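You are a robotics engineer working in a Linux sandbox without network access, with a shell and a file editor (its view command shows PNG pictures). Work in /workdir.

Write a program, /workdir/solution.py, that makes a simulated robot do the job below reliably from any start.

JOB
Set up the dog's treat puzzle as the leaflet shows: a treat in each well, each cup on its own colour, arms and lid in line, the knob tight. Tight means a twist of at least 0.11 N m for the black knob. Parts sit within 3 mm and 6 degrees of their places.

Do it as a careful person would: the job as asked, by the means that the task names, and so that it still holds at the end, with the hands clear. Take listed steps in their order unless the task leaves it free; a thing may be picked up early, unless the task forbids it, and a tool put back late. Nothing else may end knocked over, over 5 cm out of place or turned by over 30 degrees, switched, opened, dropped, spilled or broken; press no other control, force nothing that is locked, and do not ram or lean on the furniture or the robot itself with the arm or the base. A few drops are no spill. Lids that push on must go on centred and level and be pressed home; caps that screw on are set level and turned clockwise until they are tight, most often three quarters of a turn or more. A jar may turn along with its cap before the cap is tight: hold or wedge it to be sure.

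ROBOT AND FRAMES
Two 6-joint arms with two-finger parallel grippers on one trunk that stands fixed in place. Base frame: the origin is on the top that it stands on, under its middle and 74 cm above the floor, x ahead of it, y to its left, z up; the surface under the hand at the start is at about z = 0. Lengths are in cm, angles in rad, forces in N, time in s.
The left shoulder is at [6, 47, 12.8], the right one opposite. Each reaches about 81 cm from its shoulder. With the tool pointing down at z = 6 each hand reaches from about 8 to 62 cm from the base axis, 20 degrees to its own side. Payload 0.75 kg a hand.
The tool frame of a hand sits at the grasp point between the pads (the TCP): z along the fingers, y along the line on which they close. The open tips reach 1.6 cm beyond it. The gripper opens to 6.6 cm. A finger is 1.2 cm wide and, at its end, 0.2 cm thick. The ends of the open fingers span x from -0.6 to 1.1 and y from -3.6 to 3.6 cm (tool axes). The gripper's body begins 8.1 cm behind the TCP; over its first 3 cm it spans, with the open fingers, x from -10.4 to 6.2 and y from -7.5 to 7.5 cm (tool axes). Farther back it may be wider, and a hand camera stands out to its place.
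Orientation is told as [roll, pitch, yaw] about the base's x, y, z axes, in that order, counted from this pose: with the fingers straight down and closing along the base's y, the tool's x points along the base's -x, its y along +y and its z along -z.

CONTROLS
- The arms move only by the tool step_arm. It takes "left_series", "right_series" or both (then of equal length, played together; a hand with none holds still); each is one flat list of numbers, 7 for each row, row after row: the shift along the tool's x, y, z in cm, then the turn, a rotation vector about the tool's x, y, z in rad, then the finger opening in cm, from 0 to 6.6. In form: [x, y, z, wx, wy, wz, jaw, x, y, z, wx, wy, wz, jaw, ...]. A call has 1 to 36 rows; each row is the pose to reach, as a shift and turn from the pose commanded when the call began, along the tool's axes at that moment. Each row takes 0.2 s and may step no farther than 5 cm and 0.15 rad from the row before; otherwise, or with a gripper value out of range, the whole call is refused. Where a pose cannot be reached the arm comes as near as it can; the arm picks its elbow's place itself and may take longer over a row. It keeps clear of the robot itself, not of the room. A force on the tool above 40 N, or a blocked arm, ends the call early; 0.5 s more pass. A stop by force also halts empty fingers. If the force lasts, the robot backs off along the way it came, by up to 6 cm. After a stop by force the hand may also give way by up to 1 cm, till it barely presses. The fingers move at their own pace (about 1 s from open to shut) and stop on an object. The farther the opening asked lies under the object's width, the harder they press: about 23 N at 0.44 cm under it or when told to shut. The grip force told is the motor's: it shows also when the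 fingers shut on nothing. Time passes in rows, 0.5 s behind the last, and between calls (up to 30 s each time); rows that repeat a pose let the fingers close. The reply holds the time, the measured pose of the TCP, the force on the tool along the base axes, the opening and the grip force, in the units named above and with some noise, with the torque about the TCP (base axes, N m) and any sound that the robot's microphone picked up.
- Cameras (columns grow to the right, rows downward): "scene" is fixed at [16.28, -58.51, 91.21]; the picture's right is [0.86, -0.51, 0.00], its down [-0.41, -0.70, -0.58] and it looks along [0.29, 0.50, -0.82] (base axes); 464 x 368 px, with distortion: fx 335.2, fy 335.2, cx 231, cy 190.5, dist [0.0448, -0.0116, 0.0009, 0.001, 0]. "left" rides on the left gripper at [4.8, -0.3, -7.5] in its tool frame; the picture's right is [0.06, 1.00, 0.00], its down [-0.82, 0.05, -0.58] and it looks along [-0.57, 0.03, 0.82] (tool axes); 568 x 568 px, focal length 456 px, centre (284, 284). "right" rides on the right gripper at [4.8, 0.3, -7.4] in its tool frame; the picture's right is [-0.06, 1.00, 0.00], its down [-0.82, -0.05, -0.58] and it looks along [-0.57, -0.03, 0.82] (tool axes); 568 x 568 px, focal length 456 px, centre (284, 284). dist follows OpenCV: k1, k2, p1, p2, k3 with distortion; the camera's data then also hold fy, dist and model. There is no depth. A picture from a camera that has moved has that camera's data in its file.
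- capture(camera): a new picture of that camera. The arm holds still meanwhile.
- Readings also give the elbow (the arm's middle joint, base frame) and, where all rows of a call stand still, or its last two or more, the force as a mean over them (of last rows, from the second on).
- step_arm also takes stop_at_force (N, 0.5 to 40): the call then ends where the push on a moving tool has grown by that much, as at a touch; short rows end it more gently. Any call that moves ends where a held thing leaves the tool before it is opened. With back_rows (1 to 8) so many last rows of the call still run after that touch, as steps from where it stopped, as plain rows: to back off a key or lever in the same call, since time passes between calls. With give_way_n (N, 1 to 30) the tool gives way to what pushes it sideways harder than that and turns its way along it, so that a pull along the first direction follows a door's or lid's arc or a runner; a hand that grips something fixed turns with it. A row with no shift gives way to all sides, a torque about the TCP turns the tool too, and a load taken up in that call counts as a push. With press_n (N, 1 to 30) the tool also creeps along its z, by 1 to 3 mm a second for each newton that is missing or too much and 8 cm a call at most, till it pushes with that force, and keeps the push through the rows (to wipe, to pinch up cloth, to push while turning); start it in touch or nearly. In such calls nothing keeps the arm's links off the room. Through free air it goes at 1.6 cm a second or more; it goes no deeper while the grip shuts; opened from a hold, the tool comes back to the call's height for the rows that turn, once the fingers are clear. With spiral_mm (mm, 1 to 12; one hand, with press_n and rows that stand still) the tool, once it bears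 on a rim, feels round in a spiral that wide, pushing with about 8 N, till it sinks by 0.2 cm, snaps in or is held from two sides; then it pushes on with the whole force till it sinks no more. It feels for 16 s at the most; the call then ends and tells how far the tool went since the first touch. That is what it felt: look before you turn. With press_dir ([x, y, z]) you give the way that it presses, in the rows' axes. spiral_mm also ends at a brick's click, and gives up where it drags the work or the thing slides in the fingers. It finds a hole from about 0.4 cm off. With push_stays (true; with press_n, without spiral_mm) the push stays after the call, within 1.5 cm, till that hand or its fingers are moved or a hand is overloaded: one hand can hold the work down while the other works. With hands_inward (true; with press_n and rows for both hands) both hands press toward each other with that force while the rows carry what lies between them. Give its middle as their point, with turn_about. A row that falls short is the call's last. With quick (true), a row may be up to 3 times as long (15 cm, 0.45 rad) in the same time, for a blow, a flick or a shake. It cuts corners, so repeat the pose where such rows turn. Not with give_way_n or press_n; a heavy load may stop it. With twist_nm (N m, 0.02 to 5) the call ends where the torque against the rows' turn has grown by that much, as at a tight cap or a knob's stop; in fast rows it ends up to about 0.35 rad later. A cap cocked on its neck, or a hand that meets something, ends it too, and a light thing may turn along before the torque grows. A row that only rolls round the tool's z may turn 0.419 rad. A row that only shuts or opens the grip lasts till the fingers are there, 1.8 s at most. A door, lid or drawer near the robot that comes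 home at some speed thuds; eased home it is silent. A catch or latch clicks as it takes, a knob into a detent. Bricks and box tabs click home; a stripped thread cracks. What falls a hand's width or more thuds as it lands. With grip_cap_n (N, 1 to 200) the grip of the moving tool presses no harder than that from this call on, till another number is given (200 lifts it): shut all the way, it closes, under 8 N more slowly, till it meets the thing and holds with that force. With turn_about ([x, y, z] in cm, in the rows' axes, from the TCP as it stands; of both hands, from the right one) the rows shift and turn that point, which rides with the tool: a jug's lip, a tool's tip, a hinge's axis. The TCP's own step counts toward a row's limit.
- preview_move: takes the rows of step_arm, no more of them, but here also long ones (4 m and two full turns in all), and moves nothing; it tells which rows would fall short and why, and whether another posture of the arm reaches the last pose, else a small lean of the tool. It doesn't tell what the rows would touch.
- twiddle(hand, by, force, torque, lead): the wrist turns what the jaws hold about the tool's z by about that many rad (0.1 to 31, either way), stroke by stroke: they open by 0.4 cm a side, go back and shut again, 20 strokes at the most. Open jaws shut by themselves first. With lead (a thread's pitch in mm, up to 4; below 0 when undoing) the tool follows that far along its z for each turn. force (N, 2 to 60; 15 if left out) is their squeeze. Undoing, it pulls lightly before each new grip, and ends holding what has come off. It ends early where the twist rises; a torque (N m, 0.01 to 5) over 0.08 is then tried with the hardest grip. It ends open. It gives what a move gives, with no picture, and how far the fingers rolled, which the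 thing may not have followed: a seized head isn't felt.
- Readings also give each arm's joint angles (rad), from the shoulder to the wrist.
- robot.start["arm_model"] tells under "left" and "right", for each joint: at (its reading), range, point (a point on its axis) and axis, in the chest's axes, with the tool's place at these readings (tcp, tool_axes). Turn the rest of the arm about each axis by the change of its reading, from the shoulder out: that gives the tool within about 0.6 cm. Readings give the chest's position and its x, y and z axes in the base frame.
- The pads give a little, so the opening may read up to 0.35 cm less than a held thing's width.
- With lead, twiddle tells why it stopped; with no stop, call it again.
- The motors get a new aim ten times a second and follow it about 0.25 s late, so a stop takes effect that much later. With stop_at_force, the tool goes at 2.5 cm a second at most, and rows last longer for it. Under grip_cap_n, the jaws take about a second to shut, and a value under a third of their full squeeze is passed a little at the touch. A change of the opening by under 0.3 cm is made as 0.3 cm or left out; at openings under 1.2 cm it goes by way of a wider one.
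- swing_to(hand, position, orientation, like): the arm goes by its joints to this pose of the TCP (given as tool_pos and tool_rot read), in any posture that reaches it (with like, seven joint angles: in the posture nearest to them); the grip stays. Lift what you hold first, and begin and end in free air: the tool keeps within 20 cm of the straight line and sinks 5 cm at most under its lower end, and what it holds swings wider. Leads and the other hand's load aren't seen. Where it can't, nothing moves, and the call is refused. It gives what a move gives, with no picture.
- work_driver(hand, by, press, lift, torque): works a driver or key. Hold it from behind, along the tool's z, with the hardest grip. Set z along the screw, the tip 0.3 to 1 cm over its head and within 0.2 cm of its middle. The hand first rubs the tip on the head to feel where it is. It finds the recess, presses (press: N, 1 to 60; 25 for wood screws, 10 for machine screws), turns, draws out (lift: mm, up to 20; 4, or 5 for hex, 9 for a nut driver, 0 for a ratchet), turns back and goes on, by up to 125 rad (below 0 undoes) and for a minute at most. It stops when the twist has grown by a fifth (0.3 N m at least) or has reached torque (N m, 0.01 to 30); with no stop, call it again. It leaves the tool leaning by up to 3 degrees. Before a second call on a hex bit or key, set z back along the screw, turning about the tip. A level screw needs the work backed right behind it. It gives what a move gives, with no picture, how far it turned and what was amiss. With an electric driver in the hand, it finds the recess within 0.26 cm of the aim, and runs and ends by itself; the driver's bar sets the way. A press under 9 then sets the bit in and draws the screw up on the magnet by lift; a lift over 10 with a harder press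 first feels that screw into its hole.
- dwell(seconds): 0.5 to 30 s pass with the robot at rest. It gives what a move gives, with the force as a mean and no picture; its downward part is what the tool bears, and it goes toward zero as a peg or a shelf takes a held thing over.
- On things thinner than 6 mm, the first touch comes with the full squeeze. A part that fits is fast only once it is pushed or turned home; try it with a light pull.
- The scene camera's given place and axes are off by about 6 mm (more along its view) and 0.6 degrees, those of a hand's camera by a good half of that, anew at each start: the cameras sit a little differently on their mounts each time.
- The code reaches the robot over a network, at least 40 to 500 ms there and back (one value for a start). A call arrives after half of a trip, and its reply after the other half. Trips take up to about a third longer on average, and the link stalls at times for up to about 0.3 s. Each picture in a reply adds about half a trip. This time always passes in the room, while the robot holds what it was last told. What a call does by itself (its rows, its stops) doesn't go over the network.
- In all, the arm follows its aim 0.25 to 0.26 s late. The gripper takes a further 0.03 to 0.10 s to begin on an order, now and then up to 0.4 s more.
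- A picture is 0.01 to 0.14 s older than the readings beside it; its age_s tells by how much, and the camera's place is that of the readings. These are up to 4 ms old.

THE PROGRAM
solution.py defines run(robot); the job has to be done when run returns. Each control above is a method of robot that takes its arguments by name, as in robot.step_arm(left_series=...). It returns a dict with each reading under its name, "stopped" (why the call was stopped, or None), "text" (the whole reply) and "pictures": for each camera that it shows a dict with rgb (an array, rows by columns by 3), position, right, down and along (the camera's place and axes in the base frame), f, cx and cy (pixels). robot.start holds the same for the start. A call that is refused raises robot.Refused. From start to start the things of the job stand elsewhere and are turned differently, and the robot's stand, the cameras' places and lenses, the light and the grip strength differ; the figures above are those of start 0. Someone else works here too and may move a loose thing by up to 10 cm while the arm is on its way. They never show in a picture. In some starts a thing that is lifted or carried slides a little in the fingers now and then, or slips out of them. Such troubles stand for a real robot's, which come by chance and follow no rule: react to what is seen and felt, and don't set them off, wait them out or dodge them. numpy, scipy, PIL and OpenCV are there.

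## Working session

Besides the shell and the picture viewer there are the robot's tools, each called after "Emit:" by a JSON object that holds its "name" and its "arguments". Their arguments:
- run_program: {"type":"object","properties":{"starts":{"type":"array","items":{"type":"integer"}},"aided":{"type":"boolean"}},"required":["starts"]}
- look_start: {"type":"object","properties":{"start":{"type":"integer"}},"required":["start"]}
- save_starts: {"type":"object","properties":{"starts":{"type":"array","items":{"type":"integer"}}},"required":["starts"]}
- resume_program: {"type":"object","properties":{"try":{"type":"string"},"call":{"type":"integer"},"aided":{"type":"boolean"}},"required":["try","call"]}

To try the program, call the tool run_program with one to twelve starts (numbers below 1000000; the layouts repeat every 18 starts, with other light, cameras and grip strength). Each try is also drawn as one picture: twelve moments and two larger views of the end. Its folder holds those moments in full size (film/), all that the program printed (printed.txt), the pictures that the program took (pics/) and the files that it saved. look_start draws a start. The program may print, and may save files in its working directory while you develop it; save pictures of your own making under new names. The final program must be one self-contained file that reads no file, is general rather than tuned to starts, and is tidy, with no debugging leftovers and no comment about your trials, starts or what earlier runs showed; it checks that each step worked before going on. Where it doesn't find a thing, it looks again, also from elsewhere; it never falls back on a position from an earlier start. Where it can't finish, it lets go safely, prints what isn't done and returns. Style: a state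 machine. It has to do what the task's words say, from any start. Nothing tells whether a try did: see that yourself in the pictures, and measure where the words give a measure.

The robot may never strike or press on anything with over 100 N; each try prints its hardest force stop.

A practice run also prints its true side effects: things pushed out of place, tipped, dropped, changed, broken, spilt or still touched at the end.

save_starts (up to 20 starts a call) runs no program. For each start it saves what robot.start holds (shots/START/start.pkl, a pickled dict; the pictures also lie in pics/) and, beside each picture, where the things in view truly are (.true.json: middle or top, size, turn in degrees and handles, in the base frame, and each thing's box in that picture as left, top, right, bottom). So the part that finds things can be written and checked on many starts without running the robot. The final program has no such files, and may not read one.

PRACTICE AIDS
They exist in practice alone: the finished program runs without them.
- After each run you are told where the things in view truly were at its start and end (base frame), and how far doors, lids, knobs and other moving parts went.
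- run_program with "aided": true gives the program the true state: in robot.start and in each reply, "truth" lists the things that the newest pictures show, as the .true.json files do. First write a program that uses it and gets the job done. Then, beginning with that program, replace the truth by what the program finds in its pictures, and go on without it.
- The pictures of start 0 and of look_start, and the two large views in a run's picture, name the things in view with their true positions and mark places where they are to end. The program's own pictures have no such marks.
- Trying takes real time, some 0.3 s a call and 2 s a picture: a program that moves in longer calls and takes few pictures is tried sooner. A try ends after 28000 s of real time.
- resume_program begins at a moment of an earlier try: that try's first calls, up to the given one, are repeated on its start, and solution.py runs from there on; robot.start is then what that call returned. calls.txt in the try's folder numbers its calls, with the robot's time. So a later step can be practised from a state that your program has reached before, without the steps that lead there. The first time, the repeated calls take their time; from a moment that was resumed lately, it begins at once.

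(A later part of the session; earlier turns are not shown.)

Emit:
{"name": "run_program", "arguments": {"starts": [103,107,108,104,112,113,114,115,116,117,118,119]}}

```text
start 103: the program ran to its end; ended at 1540 s after 911 calls; force stops 0; side effects: none; picture: runs/031_start103/film.png
truly, at the start (base frame, cm): puzzle board middle [36.8, 1.0, 5.2], turned 69.0 degrees; red puzzle cup middle [21.2, -42.3, 1.9], turned 91.0 degrees; yellow puzzle cup middle [11.5, -30.8, 1.9], turned 113.0 degrees; blue puzzle cup middle [20.8, -32.2, 1.9], turned -178.0 degrees; green puzzle cup middle [29.0, -29.7, 1.9], turned -70.0 degrees; white spacer middle [40.6, 23.7, 0.5], turned -66.0 degrees; orange puzzle arm middle [13.8, 26.0, 1.2], turned 54.0 degrees; teal puzzle arm middle [37.8, 35.5, 1.2], turned 33.0 degrees; purple puzzle lid middle [26.4, 54.9, 0.6], turned -177.0 degrees; round dog treat middle [40.5, -24.6, 1.2], turned -90.0 degrees; round dog treat middle [40.2, -29.8, 1.2], turned -90.0 degrees; round dog treat middle [40.2, -34.9, 1.2], turned -90.0 degrees; round dog treat middle [40.0, -40.6, 1.2], turned -90.0 degrees; round dog treat middle [46.0, -24.1, 1.2], turned -90.0 degrees; round dog treat middle [45.5, -29.9, 1.2], turned -90.0 degrees; round dog treat middle [46.0, -35.2, 1.2], turned -90.0 degrees
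truly, at the end (base frame, cm): puzzle board middle [36.7, 1.1, 5.2], turned 70.0 degrees; red puzzle cup middle [38.6, -11.8, 4.2], turned 151.0 degrees; yellow puzzle cup middle [7.4, 2.8, 1.9], turned 46.0 degrees; blue puzzle cup middle [20.8, -32.2, 1.9], turned -178.0 degrees; green puzzle cup middle [29.0, -29.7, 1.9], turned -70.0 degrees; orange puzzle arm middle [36.7, 1.2, 4.4], turned 70.0 degrees; teal puzzle arm middle [36.7, 1.1, 6.7], turned -110.0 degrees; purple puzzle lid middle [36.7, 1.1, 8.4], turned 70.0 degrees; round dog treat middle [26.9, -7.6, 3.1], turned -56.0 degrees; round dog treat middle [34.7, 14.1, 3.1], turned -80.0 degrees; round dog treat middle [46.6, 9.9, 3.1], turned -54.0 degrees; black knob middle [36.7, 1.1, 10.5], turned -156.0 degrees; steel treat tray middle [43.0, -32.5, 0.5], turned -90.0 degrees; dog treat tin middle [65.0, -54.0, 6.5], turned -115.0 degrees
[526] the treat isn't where it was
[587] the right hand was stopped: stopped in row 13 (right hand): the held thing left the tool; the commanded pose is now the measured one
[670] no yellow cup can be found
[791] no yellow cup can be found
[910] no yellow cup can be found
[911] Not done: yellow cup on its colour; blue cup on its colour; green cup on its colour
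calls 911 robot time 1540.0 real 2632

start 107: the program ran to its end; ended at 2188 s after 1008 calls; force stops 0; side effects: none; picture: runs/031_start107/film.png
truly, at the start (base frame, cm): puzzle board middle [20.4, -2.2, 5.2], turned 76.0 degrees; red puzzle cup middle [19.5, -24.8, 1.9], turned 111.0 degrees; blue puzzle cup middle [64.8, -27.7, 1.9], turned -171.0 degrees; green puzzle cup middle [28.5, -38.9, 1.9], turned -76.0 degrees; white spacer middle [29.3, 38.1, 0.5], turned 114.0 degrees; orange puzzle arm middle [41.5, 13.1, 1.2], turned -124.0 degrees; teal puzzle arm middle [35.0, 25.2, 1.2], turned -179.0 degrees; purple puzzle lid middle [53.6, 33.8, 0.6], turned -103.0 degrees; round dog treat middle [40.7, -26.6, 1.2], turned -86.0 degrees; round dog treat middle [40.8, -31.8, 1.2], turned -86.0 degrees; round dog treat middle [41.2, -36.9, 1.2], turned -86.0 degrees; round dog treat middle [41.4, -42.5, 1.2], turned -86.0 degrees; round dog treat middle [46.1, -25.7, 1.2], turned -86.0 degrees; round dog treat middle [46.1, -31.5, 1.2], turned -86.0 degrees; round dog treat middle [47.0, -36.7, 1.2], turned -86.0 degrees; round dog treat middle [47.3, -42.4, 1.2], turned -86.0 degrees
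truly, at the end (base frame, cm): puzzle board middle [20.3, -2.4, 5.2], turned 76.0 degrees; red puzzle cup middle [23.6, -15.1, 4.2], turned 129.0 degrees; yellow puzzle cup middle [29.1, 7.2, 4.2], turned 140.0 degrees; blue puzzle cup middle [17.0, 10.1, 4.2], turned -86.0 degrees; green puzzle cup middle [11.6, -12.1, 4.2], turned -31.0 degrees; orange puzzle arm middle [20.3, -2.5, 4.4], turned -104.0 degrees; teal puzzle arm middle [20.3, -2.5, 6.7], turned 76.0 degrees; purple puzzle lid middle [20.3, -2.5, 8.4], turned 78.0 degrees; black knob middle [20.3, -2.4, 10.5], turned -52.0 degrees; steel treat tray middle [43.8, -34.3, 0.5], turned -86.0 degrees
[349] the arms and the lid can't be made out
[449] the arms and the lid can't be made out
[508] the arms and the lid can't be made out
[576] the arms and the lid can't be made out
[589] the arms and the lid can't be made out
[602] the arms and the lid can't be made out
[615] the arms and the lid can't be made out
[628] the arms and the lid can't be made out
[641] the arms and the lid can't be made out
[654] the arms and the lid can't be made out
[667] the arms and the lid can't be made out
[680] the arms and the lid can't be made out
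[680] this step keeps failing
[739] the arms and the lid can't be made out
[752] the arms and the lid can't be made out
[765] the arms and the lid can't be made out
[778] the arms and the lid can't be made out
[791] the arms and the lid can't be made out
[804] the arms and the lid can't be made out
[817] the arms and the lid can't be made out
[830] the arms and the lid can't be made out
[843] the arms and the lid can't be made out
[843] this step keeps failing
[902] the arms and the lid can't be made out
[915] the arms and the lid can't be made out
[928] the arms and the lid can't be made out
[941] the arms and the lid can't be made out
[954] the arms and the lid can't be made out
[967] the arms and the lid can't be made out
[980] the arms and the lid can't be made out
[993] the arms and the lid can't be made out
[1006] the arms and the lid can't be made out
[1006] this step keeps failing
[1008] Not done: arms and lid in line
calls 1008 robot time 2187.7 real 2708

start 108: the program ran to its end; ended at 1069 s after 702 calls; force stops 0; side effects: none; picture: runs/031_start108/film.png
truly, at the start (base frame, cm): puzzle board middle [39.9, -3.3, 5.2], turned -89.0 degrees; red puzzle cup middle [18.7, -11.1, 1.9], turned 32.0 degrees; yellow puzzle cup middle [70.4, -34.1, 1.9], turned 169.0 degrees; blue puzzle cup middle [20.4, -31.6, 1.9], turned -76.0 degrees; green puzzle cup middle [31.0, -28.9, 1.9], turned -37.0 degrees; white spacer middle [25.1, 37.0, 0.5], turned -103.0 degrees; orange puzzle arm middle [21.5, 20.1, 1.2], turned 86.0 degrees; teal puzzle arm middle [32.5, 25.7, 1.2], turned -122.0 degrees; purple puzzle lid middle [51.6, 37.0, 0.6], turned 64.0 degrees; round dog treat middle [43.4, -28.4, 1.2], turned -87.0 degrees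; round dog treat middle [43.3, -33.7, 1.2], turned -87.0 degrees; round dog treat middle [43.7, -38.8, 1.2], turned -87.0 degrees; round dog treat middle [43.8, -44.4, 1.2], turned -87.0 degrees; round dog treat middle [48.8, -27.7, 1.2], turned -87.0 degrees; round dog treat middle [48.7, -33.4, 1.2], turned -87.0 degrees; round dog treat middle [49.4, -38.7, 1.2], turned -87.0 degrees
truly, at the end (base frame, cm): puzzle board middle [39.9, -3.4, 5.2], turned -89.0 degrees; red puzzle cup middle [33.6, 8.0, 4.2], turned 54.0 degrees; yellow puzzle cup middle [33.6, -15.0, 4.2], turned -152.0 degrees; blue puzzle cup middle [46.2, -14.9, 4.2], turned -146.0 degrees; green puzzle cup middle [45.9, 8.2, 4.2], turned -9.0 degrees; orange puzzle arm middle [39.9, -3.4, 4.4], turned 91.0 degrees; teal puzzle arm middle [39.9, -3.3, 6.7], turned -89.0 degrees; purple puzzle lid middle [39.9, -3.4, 8.4], turned -89.0 degrees; black knob middle [39.9, -3.4, 10.5], turned 92.0 degrees; steel treat tray middle [46.3, -36.2, 0.5], turned -87.0 degrees
[464] the treat isn't where it was
[702] The puzzle is set up.
calls 702 robot time 1069.4 real 1684

start 104: the program ran to its end; ended at 969 s after 622 calls; force stops 0; side effects: none; picture: runs/031_start104/film.png
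truly, at the start (base frame, cm): puzzle board middle [27.9, 9.5, 5.2], turned 165.0 degrees; red puzzle cup middle [52.6, -41.2, 1.9], turned 12.0 degrees; yellow puzzle cup middle [22.1, -18.4, 1.9], turned 96.0 degrees; blue puzzle cup middle [53.2, -24.2, 1.9], turned 107.0 degrees; green puzzle cup middle [31.5, -45.1, 1.9], turned 129.0 degrees; white spacer middle [54.9, 46.1, 0.5], turned 85.0 degrees; orange puzzle arm middle [31.9, 35.2, 1.2], turned -108.0 degrees; teal puzzle arm middle [26.0, 59.7, 1.2], turned -91.0 degrees; purple puzzle lid middle [45.9, 38.9, 0.6], turned -90.0 degrees; round dog treat middle [38.2, -14.4, 1.2], turned -94.0 degrees; round dog treat middle [37.6, -19.6, 1.2], turned -94.0 degrees; round dog treat middle [37.3, -24.7, 1.2], turned -94.0 degrees; round dog treat middle [36.7, -30.3, 1.2], turned -94.0 degrees; round dog treat middle [43.8, -14.3, 1.2], turned -94.0 degrees; round dog treat middle [42.9, -20.1, 1.2], turned -94.0 degrees; round dog treat middle [43.0, -25.4, 1.2], turned -94.0 degrees
truly, at the end (base frame, cm): puzzle board middle [27.9, 9.5, 5.2], turned 165.0 degrees; red puzzle cup middle [40.6, 12.6, 4.2], turned 147.0 degrees; yellow puzzle cup middle [18.3, 18.4, 4.2], turned 105.0 degrees; blue puzzle cup middle [15.2, 6.4, 4.2], turned 146.0 degrees; green puzzle cup middle [37.5, 0.6, 4.2], turned -149.0 degrees; orange puzzle arm middle [27.9, 9.5, 4.4], turned -14.0 degrees; teal puzzle arm middle [28.0, 9.5, 6.7], turned 165.0 degrees; purple puzzle lid middle [28.0, 9.5, 8.4], turned 165.0 degrees; black knob middle [27.9, 9.5, 10.5], turned -66.0 degrees; steel treat tray middle [40.2, -22.5, 0.5], turned -94.0 degrees
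[622] The puzzle is set up.
calls 622 robot time 968.5 real 1535

start 112: the program ran to its end; ended at 1130 s after 667 calls; force stops 0; side effects: none; picture: runs/031_start112/film.png
truly, at the start (base frame, cm): puzzle board middle [34.2, -3.1, 5.2], turned 5.0 degrees; red puzzle cup middle [34.6, -54.2, 1.9], turned 28.0 degrees; yellow puzzle cup middle [27.9, -24.0, 1.9], turned -69.0 degrees; blue puzzle cup middle [57.6, -29.8, 1.9], turned -129.0 degrees; green puzzle cup middle [15.4, -34.1, 1.9], turned -140.0 degrees; white spacer middle [28.6, 31.2, 0.5], turned 113.0 degrees; orange puzzle arm middle [30.3, 18.6, 1.2], turned -97.0 degrees; teal puzzle arm middle [34.7, 49.4, 1.2], turned 38.0 degrees; purple puzzle lid middle [50.8, 37.5, 0.6], turned 121.0 degrees; round dog treat middle [39.0, -28.4, 1.2], turned -82.0 degrees; round dog treat middle [39.4, -33.6, 1.2], turned -82.0 degrees; round dog treat middle [40.2, -38.7, 1.2], turned -82.0 degrees; round dog treat middle [40.8, -44.3, 1.2], turned -82.0 degrees; round dog treat middle [44.3, -27.2, 1.2], turned -82.0 degrees; round dog treat middle [44.7, -33.0, 1.2], turned -82.0 degrees; round dog treat middle [45.9, -38.1, 1.2], turned -82.0 degrees
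truly, at the end (base frame, cm): puzzle board middle [34.2, -3.1, 5.2], turned 5.0 degrees; red puzzle cup middle [23.3, -10.2, 4.2], turned 109.0 degrees; yellow puzzle cup middle [46.0, -8.3, 4.2], turned -26.0 degrees; blue puzzle cup middle [45.1, 4.1, 4.2], turned -20.0 degrees; green puzzle cup middle [22.2, 2.1, 4.2], turned -78.0 degrees; white spacer middle [34.1, -3.1, 2.8], turned 75.0 degrees; orange puzzle arm middle [34.2, -3.1, 4.4], turned 5.0 degrees; teal puzzle arm middle [34.2, -3.1, 6.7], turned 5.0 degrees; purple puzzle lid middle [34.2, -3.1, 8.4], turned -175.0 degrees; black knob middle [34.2, -3.1, 10.5], turned -103.0 degrees; steel treat tray middle [42.6, -35.9, 0.5], turned -82.0 degrees; dog treat tin middle [65.0, -54.0, 6.5], turned -115.0 degrees
[263] the fingers missed the knob
[667] The puzzle is set up.
calls 667 robot time 1129.7 real 1706

start 113: the program ran to its end; ended at 1130 s after 638 calls; force stops 0; side effects: none; picture: runs/031_start113/film.png
truly, at the start (base frame, cm): puzzle board middle [35.0, 7.5, 5.2], turned 20.0 degrees; red puzzle cup middle [33.2, -24.6, 1.9], turned 100.0 degrees; yellow puzzle cup middle [40.4, -43.5, 1.9], turned 161.0 degrees; blue puzzle cup middle [34.2, -32.2, 1.9], turned 92.0 degrees; green puzzle cup middle [20.3, -16.0, 1.9], turned 171.0 degrees; white spacer middle [44.3, 49.7, 0.5], turned 171.0 degrees; orange puzzle arm middle [39.7, 36.7, 1.2], turned 118.0 degrees; teal puzzle arm middle [22.4, 31.4, 1.2], turned 144.0 degrees; purple puzzle lid middle [51.8, 33.5, 0.6], turned -95.0 degrees; round dog treat middle [45.5, -14.6, 1.2], turned -90.0 degrees; round dog treat middle [45.2, -19.8, 1.2], turned -90.0 degrees; round dog treat middle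 [45.2, -24.9, 1.2], turned -90.0 degrees; round dog treat middle [45.0, -30.5, 1.2], turned -90.0 degrees; round dog treat middle [51.0, -14.1, 1.2], turned -90.0 degrees; round dog treat middle [50.5, -19.9, 1.2], turned -90.0 degrees; round dog treat middle [51.0, -25.2, 1.2], turned -90.0 degrees
truly, at the end (base frame, cm): puzzle board middle [35.0, 7.5, 5.2], turned 20.0 degrees; red puzzle cup middle [26.2, -2.1, 4.2], turned 111.0 degrees; yellow puzzle cup middle [48.0, 5.5, 4.2], turned -139.0 degrees; blue puzzle cup middle [43.8, 17.2, 4.2], turned -113.0 degrees; green puzzle cup middle [22.0, 9.5, 4.2], turned 135.0 degrees; orange puzzle arm middle [35.0, 7.4, 4.4], turned -161.0 degrees; teal puzzle arm middle [34.9, 7.4, 6.7], turned -160.0 degrees; purple puzzle lid middle [35.0, 7.4, 8.4], turned 19.0 degrees; black knob middle [35.0, 7.5, 10.5], turned -83.0 degrees
[638] The puzzle is set up.
calls 638 robot time 1129.9 real 1703

start 114: the program ran to its end; ended at 723 s after 458 calls; force stops 0; side effects: none; picture: runs/031_start114/film.png
truly, at the start (base frame, cm): puzzle board middle [36.6, 3.8, 5.2], turned 80.0 degrees; red puzzle cup middle [30.5, -45.0, 1.9], turned 157.0 degrees; yellow puzzle cup middle [25.5, -19.9, 1.9], turned -167.0 degrees; blue puzzle cup middle [16.2, -36.5, 1.9], turned -93.0 degrees; white spacer middle [26.6, 43.4, 0.5], turned 173.0 degrees; orange puzzle arm middle [47.8, 33.5, 1.2], turned -92.0 degrees; teal puzzle arm middle [31.0, 29.1, 1.2], turned -37.0 degrees; round dog treat middle [43.0, -20.6, 1.2], turned -96.0 degrees; round dog treat middle [42.2, -25.8, 1.2], turned -96.0 degrees; round dog treat middle [41.8, -30.9, 1.2], turned -96.0 degrees; round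 dog treat middle [41.0, -36.4, 1.2], turned -96.0 degrees; round dog treat middle [48.6, -20.7, 1.2], turned -96.0 degrees; round dog treat middle [47.5, -26.4, 1.2], turned -96.0 degrees; round dog treat middle [47.5, -31.7, 1.2], turned -96.0 degrees; round dog treat middle [46.9, -37.3, 1.2], turned -96.0 degrees; black knob middle [42.9, 54.6, 1.4], turned 59.0 degrees
truly, at the end (base frame, cm): puzzle board middle [36.6, 3.8, 5.2], turned 80.0 degrees; red puzzle cup middle [30.5, -45.0, 1.9], turned 157.0 degrees; yellow puzzle cup middle [25.5, -19.9, 1.9], turned -167.0 degrees; blue puzzle cup middle [16.2, -36.5, 1.9], turned -93.0 degrees; green puzzle cup middle [13.0, -23.3, 1.9], turned -173.0 degrees; orange puzzle arm middle [36.5, 3.8, 4.4], turned -106.0 degrees; teal puzzle arm middle [36.6, 3.8, 6.7], turned -107.0 degrees; purple puzzle lid middle [36.6, 3.7, 8.4], turned -7.0 degrees; round dog treat middle [43.0, -20.6, 1.2], turned -96.0 degrees; round dog treat middle [35.3, -1.0, 6.8], turned -82.0 degrees; round dog treat middle [48.6, -20.7, 1.2], turned -96.0 degrees; round dog treat middle [46.4, -23.6, 1.2], turned -96.0 degrees; round dog treat middle [37.7, 8.3, 6.8], turned -43.0 degrees; black knob middle [36.6, 3.8, 10.5], turned -17.0 degrees; steel treat tray middle [44.8, -28.7, 0.5], turned -96.0 degrees
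[366] the arms stand too far apart for the fingers
[412] the arms stand too far apart for the fingers
[457] the arms stand too far apart for the fingers
[458] Not done: treat in the red well; treat in the yellow well; treat in the blue well; treat in the green well; red cup on its colour; yellow cup on its colour; blue cup on its colour; green cup on its colour
calls 458 robot time 723.0 real 1098

start 115: the program ran to its end; ended at 1165 s after 733 calls; force stops 0; side effects: none; picture: runs/031_start115/film.png
truly, at the start (base frame, cm): puzzle board middle [35.2, -0.2, 5.2], turned -169.0 degrees; red puzzle cup middle [52.1, -53.0, 1.9], turned -4.0 degrees; yellow puzzle cup middle [36.5, -31.5, 1.9], turned -167.0 degrees; blue puzzle cup middle [26.3, -26.6, 1.9], turned 22.0 degrees; green puzzle cup middle [36.2, -49.7, 1.9], turned -74.0 degrees; white spacer middle [28.7, 44.1, 0.5], turned 177.0 degrees; orange puzzle arm middle [44.4, 26.4, 1.2], turned -92.0 degrees; teal puzzle arm middle [27.7, 30.6, 1.2], turned 3.0 degrees; purple puzzle lid middle [60.7, 32.1, 0.6], turned 88.0 degrees; round dog treat middle [45.5, -24.6, 1.2], turned -90.0 degrees; round dog treat middle [45.2, -29.8, 1.2], turned -90.0 degrees; round dog treat middle [45.2, -34.9, 1.2], turned -90.0 degrees; round dog treat middle [45.0, -40.5, 1.2], turned -90.0 degrees; round dog treat middle [51.0, -24.1, 1.2], turned -90.0 degrees; round dog treat middle [50.5, -29.9, 1.2], turned -90.0 degrees; round dog treat middle [51.0, -35.2, 1.2], turned -90.0 degrees
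truly, at the end (base frame, cm): puzzle board middle [35.2, -0.4, 5.2], turned -170.0 degrees; red puzzle cup middle [45.4, 7.8, 4.2], turned 104.0 degrees; yellow puzzle cup middle [22.7, 3.5, 4.2], turned -92.0 degrees; blue puzzle cup middle [24.9, -8.6, 4.2], turned 41.0 degrees; green puzzle cup middle [47.7, -4.4, 4.2], turned 21.0 degrees; white spacer middle [35.2, -0.4, 2.8], turned 146.0 degrees; orange puzzle arm middle [35.2, -0.5, 4.4], turned 11.0 degrees; teal puzzle arm middle [35.1, -0.4, 6.7], turned 11.0 degrees; purple puzzle lid middle [35.1, -0.4, 8.4], turned -170.0 degrees; black knob middle [35.2, -0.4, 10.5], turned 138.0 degrees; steel treat tray middle [48.0, -32.5, 0.5], turned -90.0 degrees
[366] the right hand doesn't come to rest where it should
[487] the treat isn't where it was
[733] The puzzle is set up.
calls 733 robot time 1165.3 real 1774

start 116: the program ran to its end; ended at 1102 s after 630 calls; force stops 0; side effects: none; picture: runs/031_start116/film.png
truly, at the start (base frame, cm): puzzle board middle [34.4, 6.3, 5.2], turned -18.0 degrees; red puzzle cup middle [36.2, -52.1, 1.9], turned -81.0 degrees; blue puzzle cup middle [51.8, -43.5, 1.9], turned -162.0 degrees; green puzzle cup middle [25.2, -16.5, 1.9], turned 79.0 degrees; white spacer middle [49.6, 30.9, 0.5], turned 55.0 degrees; orange puzzle arm middle [38.3, 32.5, 1.2], turned -100.0 degrees; teal puzzle arm middle [21.2, 38.6, 1.2], turned 91.0 degrees; purple puzzle lid middle [61.9, 33.5, 0.6], turned 167.0 degrees; round dog treat middle [40.4, -17.8, 1.2], turned -89.0 degrees; round dog treat middle [40.3, -23.0, 1.2], turned -89.0 degrees; round dog treat middle [40.4, -28.2, 1.2], turned -89.0 degrees; round dog treat middle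 [40.4, -33.8, 1.2], turned -89.0 degrees; round dog treat middle [45.9, -17.2, 1.2], turned -89.0 degrees; round dog treat middle [45.6, -23.0, 1.2], turned -89.0 degrees; round dog treat middle [46.2, -28.2, 1.2], turned -89.0 degrees; round dog treat middle [46.3, -33.9, 1.2], turned -89.0 degrees
truly, at the end (base frame, cm): puzzle board middle [34.4, 6.3, 5.2], turned -18.0 degrees; red puzzle cup middle [21.5, 4.1, 4.2], turned -17.0 degrees; yellow puzzle cup middle [43.4, -3.1, 4.2], turned 134.0 degrees; blue puzzle cup middle [47.2, 8.7, 4.2], turned -23.0 degrees; green puzzle cup middle [25.4, 15.7, 4.2], turned 98.0 degrees; orange puzzle arm middle [34.4, 6.3, 4.4], turned -18.0 degrees; teal puzzle arm middle [34.4, 6.3, 6.7], turned 162.0 degrees; purple puzzle lid middle [34.5, 6.3, 8.4], turned 162.0 degrees; black knob middle [34.4, 6.3, 10.5], turned 140.0 degrees; steel treat tray middle [43.2, -25.7, 0.5], turned -89.0 degrees
[236] the left hand was stopped: stopped in row 5 (left hand): the held thing left the tool; the commanded pose is now the measured one
[630] The puzzle is set up.
calls 630 robot time 1102.2 real 1572

start 117: the program ran to its end; ended at 1270 s after 661 calls; force stops 0; side effects: none; picture: runs/031_start117/film.png
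truly, at the start (base frame, cm): puzzle board middle [29.7, -10.3, 5.2], turned 0.0 degrees; red puzzle cup middle [32.5, -59.4, 1.9], turned -30.0 degrees; yellow puzzle cup middle [19.3, -35.6, 1.9], turned 67.0 degrees; blue puzzle cup middle [28.1, -32.6, 1.9], turned -163.0 degrees; green puzzle cup middle [65.9, -26.1, 1.9], turned -101.0 degrees; white spacer middle [46.9, 13.6, 0.5], turned -96.0 degrees; orange puzzle arm middle [25.7, 26.3, 1.2], turned -73.0 degrees; teal puzzle arm middle [28.3, 9.0, 1.2], turned -7.0 degrees; purple puzzle lid middle [24.0, 40.0, 0.6], turned 173.0 degrees; round dog treat middle [42.1, -28.8, 1.2], turned -93.0 degrees; round dog treat middle [41.5, -34.0, 1.2], turned -93.0 degrees; round dog treat middle [41.2, -39.1, 1.2], turned -93.0 degrees; round dog treat middle [40.7, -44.7, 1.2], turned -93.0 degrees; round dog treat middle [47.6, -28.6, 1.2], turned -93.0 degrees; round dog treat middle [46.8, -34.3, 1.2], turned -93.0 degrees; round dog treat middle [47.0, -39.6, 1.2], turned -93.0 degrees
truly, at the end (base frame, cm): puzzle board middle [29.7, -10.3, 5.2], turned 0.0 degrees; red puzzle cup middle [18.3, -16.4, 4.2], turned 64.0 degrees; yellow puzzle cup middle [41.1, -16.6, 4.2], turned 21.0 degrees; blue puzzle cup middle [41.3, -4.2, 4.2], turned -145.0 degrees; green puzzle cup middle [18.2, -4.0, 4.2], turned 104.0 degrees; white spacer middle [29.7, -10.4, 2.8], turned -141.0 degrees; orange puzzle arm middle [29.8, -10.3, 4.4], turned -180.0 degrees; teal puzzle arm middle [29.8, -10.3, 6.7], turned 0.0 degrees; purple puzzle lid middle [29.8, -10.3, 8.4], turned 0.0 degrees; black knob middle [29.7, -10.3, 10.5], turned 135.0 degrees; steel treat tray middle [44.1, -36.8, 0.5], turned -93.0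 degrees
[460] the treat isn't where it was
[661] The puzzle is set up.
calls 661 robot time 1269.5 real 1920

start 118: the program ran to its end; ended at 1274 s after 680 calls; force stops 0; side effects: none; picture: runs/031_start118/film.png
truly, at the start (base frame, cm): puzzle board middle [32.5, 5.1, 5.2], turned -6.0 degrees; red puzzle cup middle [33.5, -49.9, 1.9], turned -144.0 degrees; yellow puzzle cup middle [22.7, -12.9, 1.9], turned -115.0 degrees; blue puzzle cup middle [53.4, -37.4, 1.9], turned 110.0 degrees; green puzzle cup middle [50.5, -18.2, 1.9], turned -16.0 degrees; white spacer middle [50.9, 31.5, 0.5], turned 67.0 degrees; orange puzzle arm middle [42.6, 23.9, 1.2], turned 9.0 degrees; teal puzzle arm middle [27.2, 37.0, 1.2], turned -89.0 degrees; purple puzzle lid middle [65.5, 32.1, 0.6], turned 118.0 degrees; round dog treat middle [36.4, -20.6, 1.2], turned -90.0 degrees; round dog treat middle [36.1, -25.9, 1.2], turned -90.0 degrees; round dog treat middle [36.1, -31.0, 1.2], turned -90.0 degrees; round dog treat middle [35.8, -36.6, 1.2], turned -90.0 degrees; round dog treat middle [41.9, -20.2, 1.2], turned -90.0 degrees; round dog treat middle [41.4, -26.0, 1.2], turned -90.0 degrees; round dog treat middle [41.8, -31.3, 1.2], turned -90.0 degrees
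truly, at the end (base frame, cm): puzzle board middle [32.5, 5.1, 5.2], turned -6.0 degrees; red puzzle cup middle [20.3, 0.2, 4.2], turned -64.0 degrees; yellow puzzle cup middle [43.2, -2.3, 4.2], turned -98.0 degrees; blue puzzle cup middle [44.5, 10.1, 4.2], turned -105.0 degrees; green puzzle cup middle [21.7, 12.4, 4.2], turned -18.0 degrees; orange puzzle arm middle [32.5, 5.1, 4.4], turned -6.0 degrees; teal puzzle arm middle [32.4, 5.2, 6.7], turned -6.0 degrees; purple puzzle lid middle [32.4, 5.2, 8.4], turned 172.0 degrees; black knob middle [32.5, 5.1, 10.5], turned -136.0 degrees; steel treat tray middle [38.9, -28.6, 0.5], turned -90.0 degrees
[459] the treat isn't where it was
[680] The puzzle is set up.
calls 680 robot time 1273.8 real 1890

start 119: the program ran to its end; ended at 1012 s after 694 calls; force stops 0; side effects: none; picture: runs/031_start119/film.png
truly, at the start (base frame, cm): puzzle board middle [35.6, 5.5, 5.2], turned 60.0 degrees; red puzzle cup middle [27.6, -40.5, 1.9], turned -61.0 degrees; yellow puzzle cup middle [49.1, -47.6, 1.9], turned -154.0 degrees; blue puzzle cup middle [22.1, -28.8, 1.9], turned -106.0 degrees; green puzzle cup middle [28.9, -17.5, 1.9], turned -8.0 degrees; white spacer middle [61.9, 35.9, 0.5], turned 151.0 degrees; orange puzzle arm middle [43.6, 36.2, 1.2], turned -72.0 degrees; teal puzzle arm middle [30.8, 33.4, 1.2], turned -122.0 degrees; purple puzzle lid middle [51.7, 49.4, 0.6], turned 169.0 degrees; round dog treat middle [38.0, -22.2, 1.2], turned -83.0 degrees; round dog treat middle [38.3, -27.4, 1.2], turned -83.0 degrees; round dog treat middle [39.0, -32.5, 1.2], turned -83.0 degrees; round dog treat middle [39.4, -38.1, 1.2], turned -83.0 degrees; round dog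 treat middle [43.4, -21.1, 1.2], turned -83.0 degrees; round dog treat middle [43.6, -26.8, 1.2], turned -83.0 degrees; round dog treat middle [44.7, -32.0, 1.2], turned -83.0 degrees
truly, at the end (base frame, cm): puzzle board middle [35.6, 5.5, 5.2], turned 60.0 degrees; red puzzle cup middle [35.3, -7.5, 4.2], turned -9.0 degrees; yellow puzzle cup middle [46.8, 12.4, 4.2], turned -8.0 degrees; blue puzzle cup middle [36.0, 18.6, 4.2], turned -43.0 degrees; green puzzle cup middle [24.5, -1.4, 4.2], turned -8.0 degrees; orange puzzle arm middle [35.6, 5.5, 4.4], turned -119.0 degrees; teal puzzle arm middle [35.7, 5.5, 6.7], turned 60.0 degrees; purple puzzle lid middle [35.7, 5.5, 8.4], turned 60.0 degrees; black knob middle [35.6, 5.5, 10.5], turned -140.0 degrees; steel treat tray middle [41.4, -29.7, 0.5], turned -83.0 degrees
[468] the treat isn't where it was
[694] The puzzle is set up.
calls 694 robot time 1012.0 real 1452
```

```bash
cd /workdir; for s in 108 115 117 118 119; do grep -B8 -A12 "PRINT the treat isn't" runs/031_start$s/log.txt | grep "refit\|adopt\|LOCATE\|APPROACH" | cut -c1-140; echo; done; grep -h "thread\|spiral" runs/031*/log.txt | cut -c1-160
```

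```text
 460 LOCATE treat in the green well 
 460 APPROACH  left yaw -0.98 tilt 0.00 along 0.0 cost 0.00 spot None
 464   refit treat seen 1.00 match 0.00 tw [0. 0. 0.] [0. 0. 0.]
 466 LOCATE treat in the green well 

 482 LOCATE treat in the green well 
 482 APPROACH  left yaw -0.35 tilt 0.00 along 0.0 cost 0.00 spot [14. 13.  0.]
 487   refit treat seen 1.00 match 0.00 tw [0. 0. 0.] [0. 0. 0.]
 489 LOCATE treat in the green well 

 455 LOCATE treat in the green well 
 455 APPROACH  left yaw -0.74 tilt 0.12 along 0.0 cost 0.00 spot None
 460   refit treat seen 1.00 match 0.00 tw [0. 0. 0.] [0. 0. 0.]
 462 LOCATE treat in the green well 

 456 LOCATE treat in the green well 
 456 APPROACH  left yaw -0.70 tilt 0.12 along 0.0 cost 0.00 spot None
 459   refit treat seen 1.00 match 0.00 tw [0. 0. 0.] [0. 0. 0.]
 461 LOCATE treat in the green well 

 465 LOCATE treat in the green well 
 465 APPROACH  left yaw -0.16 tilt 0.00 along 0.0 cost 0.00 spot None
 468   refit treat seen 1.00 match 0.00 tw [0. 0. 0.] [0. 0. 0.]
 470 LOCATE treat in the green well 

 282   thread True seen 0.01 match 0.67 tw [-0.01 -0.02  0.01] [-0.  0. -0.] knob [ 0.02 -0.04  9.86] reading 9.87
 276   spiral
 277   thread True seen 0.19 match 1.00 tw [ 0.06  0.02 -0.  ] [-0.2  0.2 -0.1] knob [ 0.08 -0.03  9.9 ] reading 9.90
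 264   thread True seen 0.22 match 1.00 tw [-0.09 -0.04  0.02] [ 0.1 -0.1 -0.1] knob [0.1  0.01 9.94] reading 9.96
  69   spiral
 256   spiral
 280   thread True seen 0.11 match 1.00 tw [ 0.02 -0.01  0.01] [-0.1  0.1 -0.1] knob [ 0.02 -0.02  9.91] reading 9.91
 290   spiral
 291   thread True seen 0.02 match 1.00 tw [-0.03 -0.01 -0.01] [-0.   0.   0.1] knob [ 0.07 -0.09  9.76] reading 9.75
 288   thread True seen 0.06 match 1.00 tw [0.03 0.03 0.01] [ 0.   0.1 -0. ] knob [-0.04  0.07  9.97] reading 9.98
 277   thread True seen 0.16 match 1.00 tw [0.04 0.05 0.02] [-0.  -0.   0.1] knob [0.08 0.04 9.95] reading 9.98
 256   spiral
 281   spiral
 282   thread True seen 0.02 match 1.00 tw [-0.03 -0.04  0.02] [-0.  0. -0.] knob [ 0.02 -0.1   9.93] reading 9.95
  72   spiral
 285   thread True seen 0.17 match 1.00 tw [ 0.02 -0.    0.02] [0.1 0.  0.1] knob [-0.1   0.11  9.99] reading 10.01
  68   spiral
 305   spiral
 306   thread True seen 0.00 match 0.00 tw [0. 0. 0.] [0. 0. 0.] knob [ 0.02 -0.04  9.87] reading 9.87
 241   spiral
 270   thread True seen 0.18 match 1.00 tw [0.05 0.   0.04] [-0.   0.1 -0. ] knob [-0.07  0.04  9.91] reading 9.94
 268   spiral
 269   thread True seen 0.06 match 1.00 tw [-0.02  0.01  0.  ] [-0.2  0.  -0. ] knob [0.01 0.05 9.93] reading 9.93
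```

```bash
cd /workdir; awk '$1>=275 && $1<=368' runs/031_start114/log.txt | grep "inspect lid\|inspect knob\|swing\|felt\|[A-Z][A-Z][A-Z][A-Z]\|inspect teal" | cut -c1-120 | head -120
```

```text
 277 RELEASE  
 279 CHECK  
 280   inspect lid seen 0.49 match 1.00 off [ 0.02 -0.01  0.09] yaw -0.2 +-0.1
 280   inspect teal arm seen 0.06 match 0.29 off [-0.   -0.01  0.  ] yaw 1.0 +-0.5
 280   inspect knob seen 1.00 match 0.98 off [0.05 0.01 0.08] yaw 45.4 +-8.8
 280 NEXT_STEP  
 280 REACH_KNOB  
 282 GRIP_KNOB  left yaw 1.96 tilt 0.00 along 0.0 cost inf spot None
 283   inspect knob seen 1.00 match 1.00 off [-0.05  0.04  0.07] yaw 0.0 +-10.2
 288 TURN_KNOB  
 289     swing -0.04 twist 0.07 [37.32  3.66 12.84]
 290     swing -2.04 twist 0.02 [37.3   3.65 12.83]
 291     swing -3.84 twist 0.05 [37.31  3.64 12.81]
 294     swing 1.96 twist -0.04 [37.24  3.69 12.78]
 294 GRIP_KNOB  left yaw 1.96 tilt 0.00 along 0.0 cost inf spot None
 295   inspect knob seen 1.00 match 0.98 off [-0.08 -0.01 -0.03] yaw 0.0 +-11.3
 297 TURN_KNOB  
 298     swing -0.04 twist 0.03 [37.35  3.68 12.74]
 299     swing -2.04 twist 0.03 [37.29  3.63 12.71]
 300     swing -3.84 twist 0.05 [37.29  3.67 12.68]
 303     swing 1.96 twist -0.04 [37.15  3.72 12.42]
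 303 GRIP_KNOB  left yaw 1.96 tilt 0.00 along 0.0 cost inf spot None
 304   inspect knob seen 1.00 match 0.98 off [-0.1  -0.01 -0.12] yaw 0.0 +-10.5
 307 TURN_KNOB  
 308     swing -0.04 twist 0.05 [37.32  3.65 12.58]
 309     swing -2.04 twist 0.11 [37.32  3.65 12.53]
 310     swing -3.84 twist 0.05 [37.32  3.65 12.46]
 313     swing 1.96 twist -0.03 [37.33  3.69 11.79]
 313 GRIP_KNOB  left yaw 1.96 tilt 0.00 along 0.0 cost inf spot None
 314   inspect knob seen 1.00 match 1.00 off [-0.13 -0.05 -0.17] yaw 0.0 +-12.4
 316 TURN_KNOB  
 317     swing -0.04 twist 0.10 [37.29  3.62 12.92]
 318     swing -2.04 twist 0.08 [37.3   3.63 12.89]
 319     swing -3.84 twist 0.06 [37.31  3.62 12.86]
 322     swing 1.96 twist -0.03 [37.4   3.55 13.45]
 322 GRIP_KNOB  left yaw 1.96 tilt 0.00 along 0.0 cost inf spot None
 323   inspect knob seen 1.00 match 0.98 off [-0.09 -0.02 -0.3 ] yaw 0.0 +-11.9
 325 TURN_KNOB  
 326     swing -0.04 twist 0.06 [37.33  3.65 12.4 ]
 327     swing -2.04 twist 0.10 [37.34  3.65 12.35]
 328     swing -3.84 twist 0.03 [37.33  3.63 12.33]
 331     swing 1.96 twist -0.08 [37.26  3.77 11.99]
 331 GRIP_KNOB  left yaw 1.96 tilt 0.00 along 0.0 cost inf spot None
 332   inspect knob seen 1.00 match 1.00 off [-0.12 -0.06 -0.4 ] yaw -0.0 +-10.6
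 336 TURN_KNOB  
 337     swing 1.46 twist 0.05 [37.3   3.67 12.5 ]
 338     swing 0.96 twist 0.08 [37.34  3.7  12.51]
 339     swing 0.46 twist 0.04 [37.36  3.67 12.51]
 340     swing -0.04 twist 0.06 [37.38  3.62 12.5 ]
 341     swing -0.54 twist 0.08 [37.36  3.6  12.5 ]
 342     swing -1.04 twist 0.08 [37.34  3.58 12.5 ]
 343     swing -1.54 twist 0.09 [37.3   3.58 12.49]
 344     swing -2.04 twist 0.06 [37.28  3.58 12.47]
 345     swing -2.54 twist 0.05 [37.26  3.6  12.46]
 346     swing -3.04 twist 0.08 [37.26  3.65 12.47]
 347     swing -3.54 twist 0.08 [37.27  3.68 12.46]
 348     swing -3.84 twist 0.07 [37.28  3.69 12.46]
 351     swing 1.96 twist -0.01 [37.44  3.58 12.77]
 351 GRIP_KNOB  left yaw 1.96 tilt 0.00 along 0.0 cost inf spot None
 352   inspect knob seen 1.00 match 1.00 off [-0.1  -0.04 -0.51] yaw 0.0 +-10.5
 354 TURN_KNOB  
 355     swing 1.46 twist 0.06 [37.31  3.61 12.09]
 356     swing 0.96 twist 0.08 [37.29  3.61 12.09]
 357     swing 0.46 twist 0.05 [37.29  3.61 12.09]
 358     swing -0.04 twist 0.05 [37.29  3.62 12.09]
 359     swing -0.54 twist 0.07 [37.29  3.66 12.07]
 360     swing -1.04 twist 0.18 [37.31  3.68 12.06]
 361     swing -1.24 twist 0.25 [37.32  3.68 12.05]
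 362     felt 0.23
 364 SEE_STACK  
 366   inspect lid seen 0.77 match 0.99 off [-0.07  0.02  0.07] yaw -86.9 +-0.1
 366   inspect teal arm seen 0.55 match 0.99 off [0.01 0.02 0.03] yaw -7.2 +-0.1
 366 NEXT_STEP  
 366 SQUARE orange arm on the post 
 366 PRINT the arms stand too far apart for the fingers
 366 START_AFRESH  
 368 SURVEY  
```

```bash
cd /workdir; python3 dev/vw.py 031_start114 283- 295- 304- 314- 323- 332- 352- 366-; awk '$1>=336 && $1<=352' runs/031_start107/log.txt | cut -c1-130 | grep -v swing; awk '$1>=563 && $1<=590' runs/031_start107/log.txt | cut -c1-130
```

```text
 337 GRIP_KNOB  right yaw 4.16 tilt 0.00 along 0.0 cost inf spot None
 338   board right OK seen 0.25 match 0.92 tw [-0.01  0.01 -0.04] [ 0.2 -0.1 -0.1] slack 0.022 strain 3 [20.42 -2.06] 76.8
 338   inspect knob seen 1.00 match 0.97 off [ 0.18 -0.08 -0.55] yaw -0.0 +-12.0
 339     nudge z 11.50 miss [-0.02 -0.03  0.16] ang 0.3 
 339   settle n=1 [-0.02 -0.03  0.16] bias [-2.  1.  1.  9. -3.  0.]
 340   jaw (18.0,) 3.26 calls 1 tips 10.50
 340 TURN_KNOB  
 347     felt 0.22
 348   jaw (5.4,) 5.37 calls 1 tips 10.45
 349 SEE_STACK  
 349 PRINT the arms and the lid can't be made out
 349 RECOVER  
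 351 NEXT_STEP  
 351 LOCATE treat in the red well 
 351 PLAN  
 351 APPROACH  right yaw 0.12 tilt 0.00 along 0.0 cost 0.00 spot None
 563   jaw (5.8999999999999995,) 5.92 calls 1 tips 3.73
 564 CHECK  
 565   board right OK seen 0.35 match 1.00 tw [0.02 0.01 0.02] [ 0. -0. -0.] slack 0.010 strain 0 [20.42 -2.05] 77.0
 565   inspect lid seen 0.49 match 1.00 off [-0.09 -0.04  0.02] yaw 1.1 +-0.1
 565   inspect teal arm seen 0.23 match 1.00 off [-0.07 -0.06 -0.02] yaw -0.7 +-0.1
 565   inspect orange arm seen 0.24 match 1.00 off [-0.06 -0.08 -0.  ] yaw -0.4 +-0.1
 565   inspect green cup seen 0.30 match 1.00 off [-0.01 -0.   -0.1 ] yaw -11.5 +-5.8
 565 NEXT_STEP  
 565 REVIEW  
 567   board right OK seen 0.34 match 1.00 tw [-0.02 -0.02  0.1 ] [-0.1 -0.   0. ] slack 0.010 strain 3 [20.41 -2.08] 77.0
 567   inspect lid seen 0.33 match 1.00 off [0.01 0.02 0.03] yaw 1.1 +-0.1
 567   inspect teal arm seen 0.10 match 0.83 off [ 0.   -0.01 -0.  ] yaw -0.6 +-0.2
 567   inspect orange arm seen 0.10 match 0.67 off [ 0.01 -0.    0.  ] yaw 1.4 +-0.4
 567   inspect red cup seen 0.22 match 1.00 off [-0.06  0.06 -0.02] yaw 0.0 +-9.0
 570   board left OK seen 0.18 match 1.00 tw [-0.03  0.12 -0.08] [-0.1  0.2 -0.2] slack 0.022 strain 4 [20.33 -2.04] 77.1
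 570   inspect lid seen 0.12 match 1.00 off [ 0.07  0.01 -0.02] yaw 1.0 +-0.2
 570   inspect teal arm seen 0.10 match 1.00 off [ 0.05  0.   -0.02] yaw -1.0 +-0.1
 570   inspect orange arm seen 0.10 match 0.71 off [ 0.05  0.   -0.02] yaw -0.6 +-0.2
 570   inspect yellow cup seen 0.27 match 1.00 off [ 0.01  0.03 -0.06] yaw -0.0 +-8.5
 572   board left OK seen 0.22 match 1.00 tw [-0.   -0.07  0.01] [ 0.1 -0.1 -0.2] slack 0.015 strain 1 [20.31 -2.07] 77.0
 572   inspect lid seen 0.64 match 1.00 off [0.   0.02 0.07] yaw 0.9 +-0.1
 572   inspect teal arm seen 0.28 match 0.94 off [ 0.02 -0.03  0.01] yaw -0.9 +-0.1
 572   inspect orange arm seen 0.26 match 0.86 off [ 0.   -0.05  0.02] yaw -0.6 +-0.1
 572   inspect blue cup seen 0.27 match 1.00 off [-0.02 -0.03 -0.05] yaw 0.0 +-8.1
 576   board right OK seen 0.19 match 1.00 tw [0.05 0.   0.  ] [-0.  -0.   0.1] slack 0.018 strain 0 [20.33 -2.06] 77.1
 576   inspect lid seen 0.12 match 1.00 off [-0.11 -0.02 -0.05] yaw 2.1 +-0.1
 576   inspect teal arm seen 0.10 match 1.00 off [-0.05 -0.01 -0.02] yaw -0.1 +-0.1
 576   inspect orange arm seen 0.10 match 1.00 off [-0.04 -0.01 -0.02] yaw 0.4 +-0.1
 576   inspect green cup seen 0.30 match 1.00 off [-0.01 -0.04 -0.08] yaw -0.0 +-7.7
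 576 SEE_STACK  
 576 PRINT the arms and the lid can't be made out
 576 RECOVER  
 578 NEXT_STEP  
 578 REVIEW  
 580   board right OK seen 0.38 match 1.00 tw [ 0.04 -0.02  0.03] [-0.1  0.1  0.1] slack 0.010 strain 1 [20.34 -2.09] 77.1
 580   inspect lid seen 0.34 match 1.00 off [-0.02 -0.01 -0.01] yaw 1.3 +-0.1
 580   inspect teal arm seen 0.12 match 0.86 off [-0.   -0.03 -0.01] yaw -0.6 +-0.1
 580   inspect orange arm seen 0.08 match 0.16 off [0. 0. 0.] yaw 2.6 +-1.9
 580   inspect red cup seen 0.20 match 1.00 off [-0.09  0.06 -0.02] yaw 0.0 +-9.5
 583   board left OK seen 0.17 match 1.00 tw [-0.02  0.1  -0.07] [-0.   0.1 -0.1] slack 0.026 strain 2 [20.29 -2.05] 77.1
 583   inspect lid seen 0.12 match 1.00 off [ 0.05  0.01 -0.01] yaw 0.8 +-0.2
 583   inspect teal arm seen 0.10 match 1.00 off [ 0.05  0.   -0.03] yaw -1.0 +-0.1
 583   inspect orange arm seen 0.10 match 0.77 off [ 0.04 -0.   -0.02] yaw -0.5 +-0.2
 583   inspect yellow cup seen 0.23 match 1.00 off [ 0.    0.02 -0.03] yaw 0.0 +-9.4
 585   board left OK seen 0.23 match 1.00 tw [-0.01 -0.04  0.01] [-0.  -0.1 -0.1] slack 0.016 strain 1 [20.28 -2.07] 77.1
 585   inspect lid seen 0.64 match 0.99 off [0.01 0.   0.07] yaw 0.9 +-0.1
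 585   inspect teal arm seen 0.28 match 0.94 off [ 0.03 -0.04  0.01] yaw -0.8 +-0.1
 585   inspect orange arm seen 0.26 match 0.89 off [ 0.01 -0.06  0.02] yaw -0.5 +-0.1
 585   inspect blue cup seen 0.27 match 1.00 off [-0.01 -0.04 -0.05] yaw -0.0 +-8.1
 589   board right OK seen 0.19 match 1.00 tw [ 0.07 -0.01 -0.01] [-0. -0.  0.] slack 0.018 strain 1 [20.32 -2.08] 77.1
 589   inspect lid seen 0.12 match 1.00 off [-0.11 -0.02 -0.05] yaw 2.0 +-0.1
 589   inspect teal arm seen 0.10 match 1.00 off [-0.05 -0.01 -0.03] yaw 0.0 +-0.1
 589   inspect orange arm seen 0.10 match 1.00 off [-0.05 -0.02 -0.02] yaw 0.5 +-0.1
 589   inspect green cup seen 0.30 match 1.00 off [-0.01 -0.07 -0.08] yaw -0.0 +-7.7
 589 SEE_STACK  
 589 PRINT the arms and the lid can't be made out
 589 RECOVER  
```

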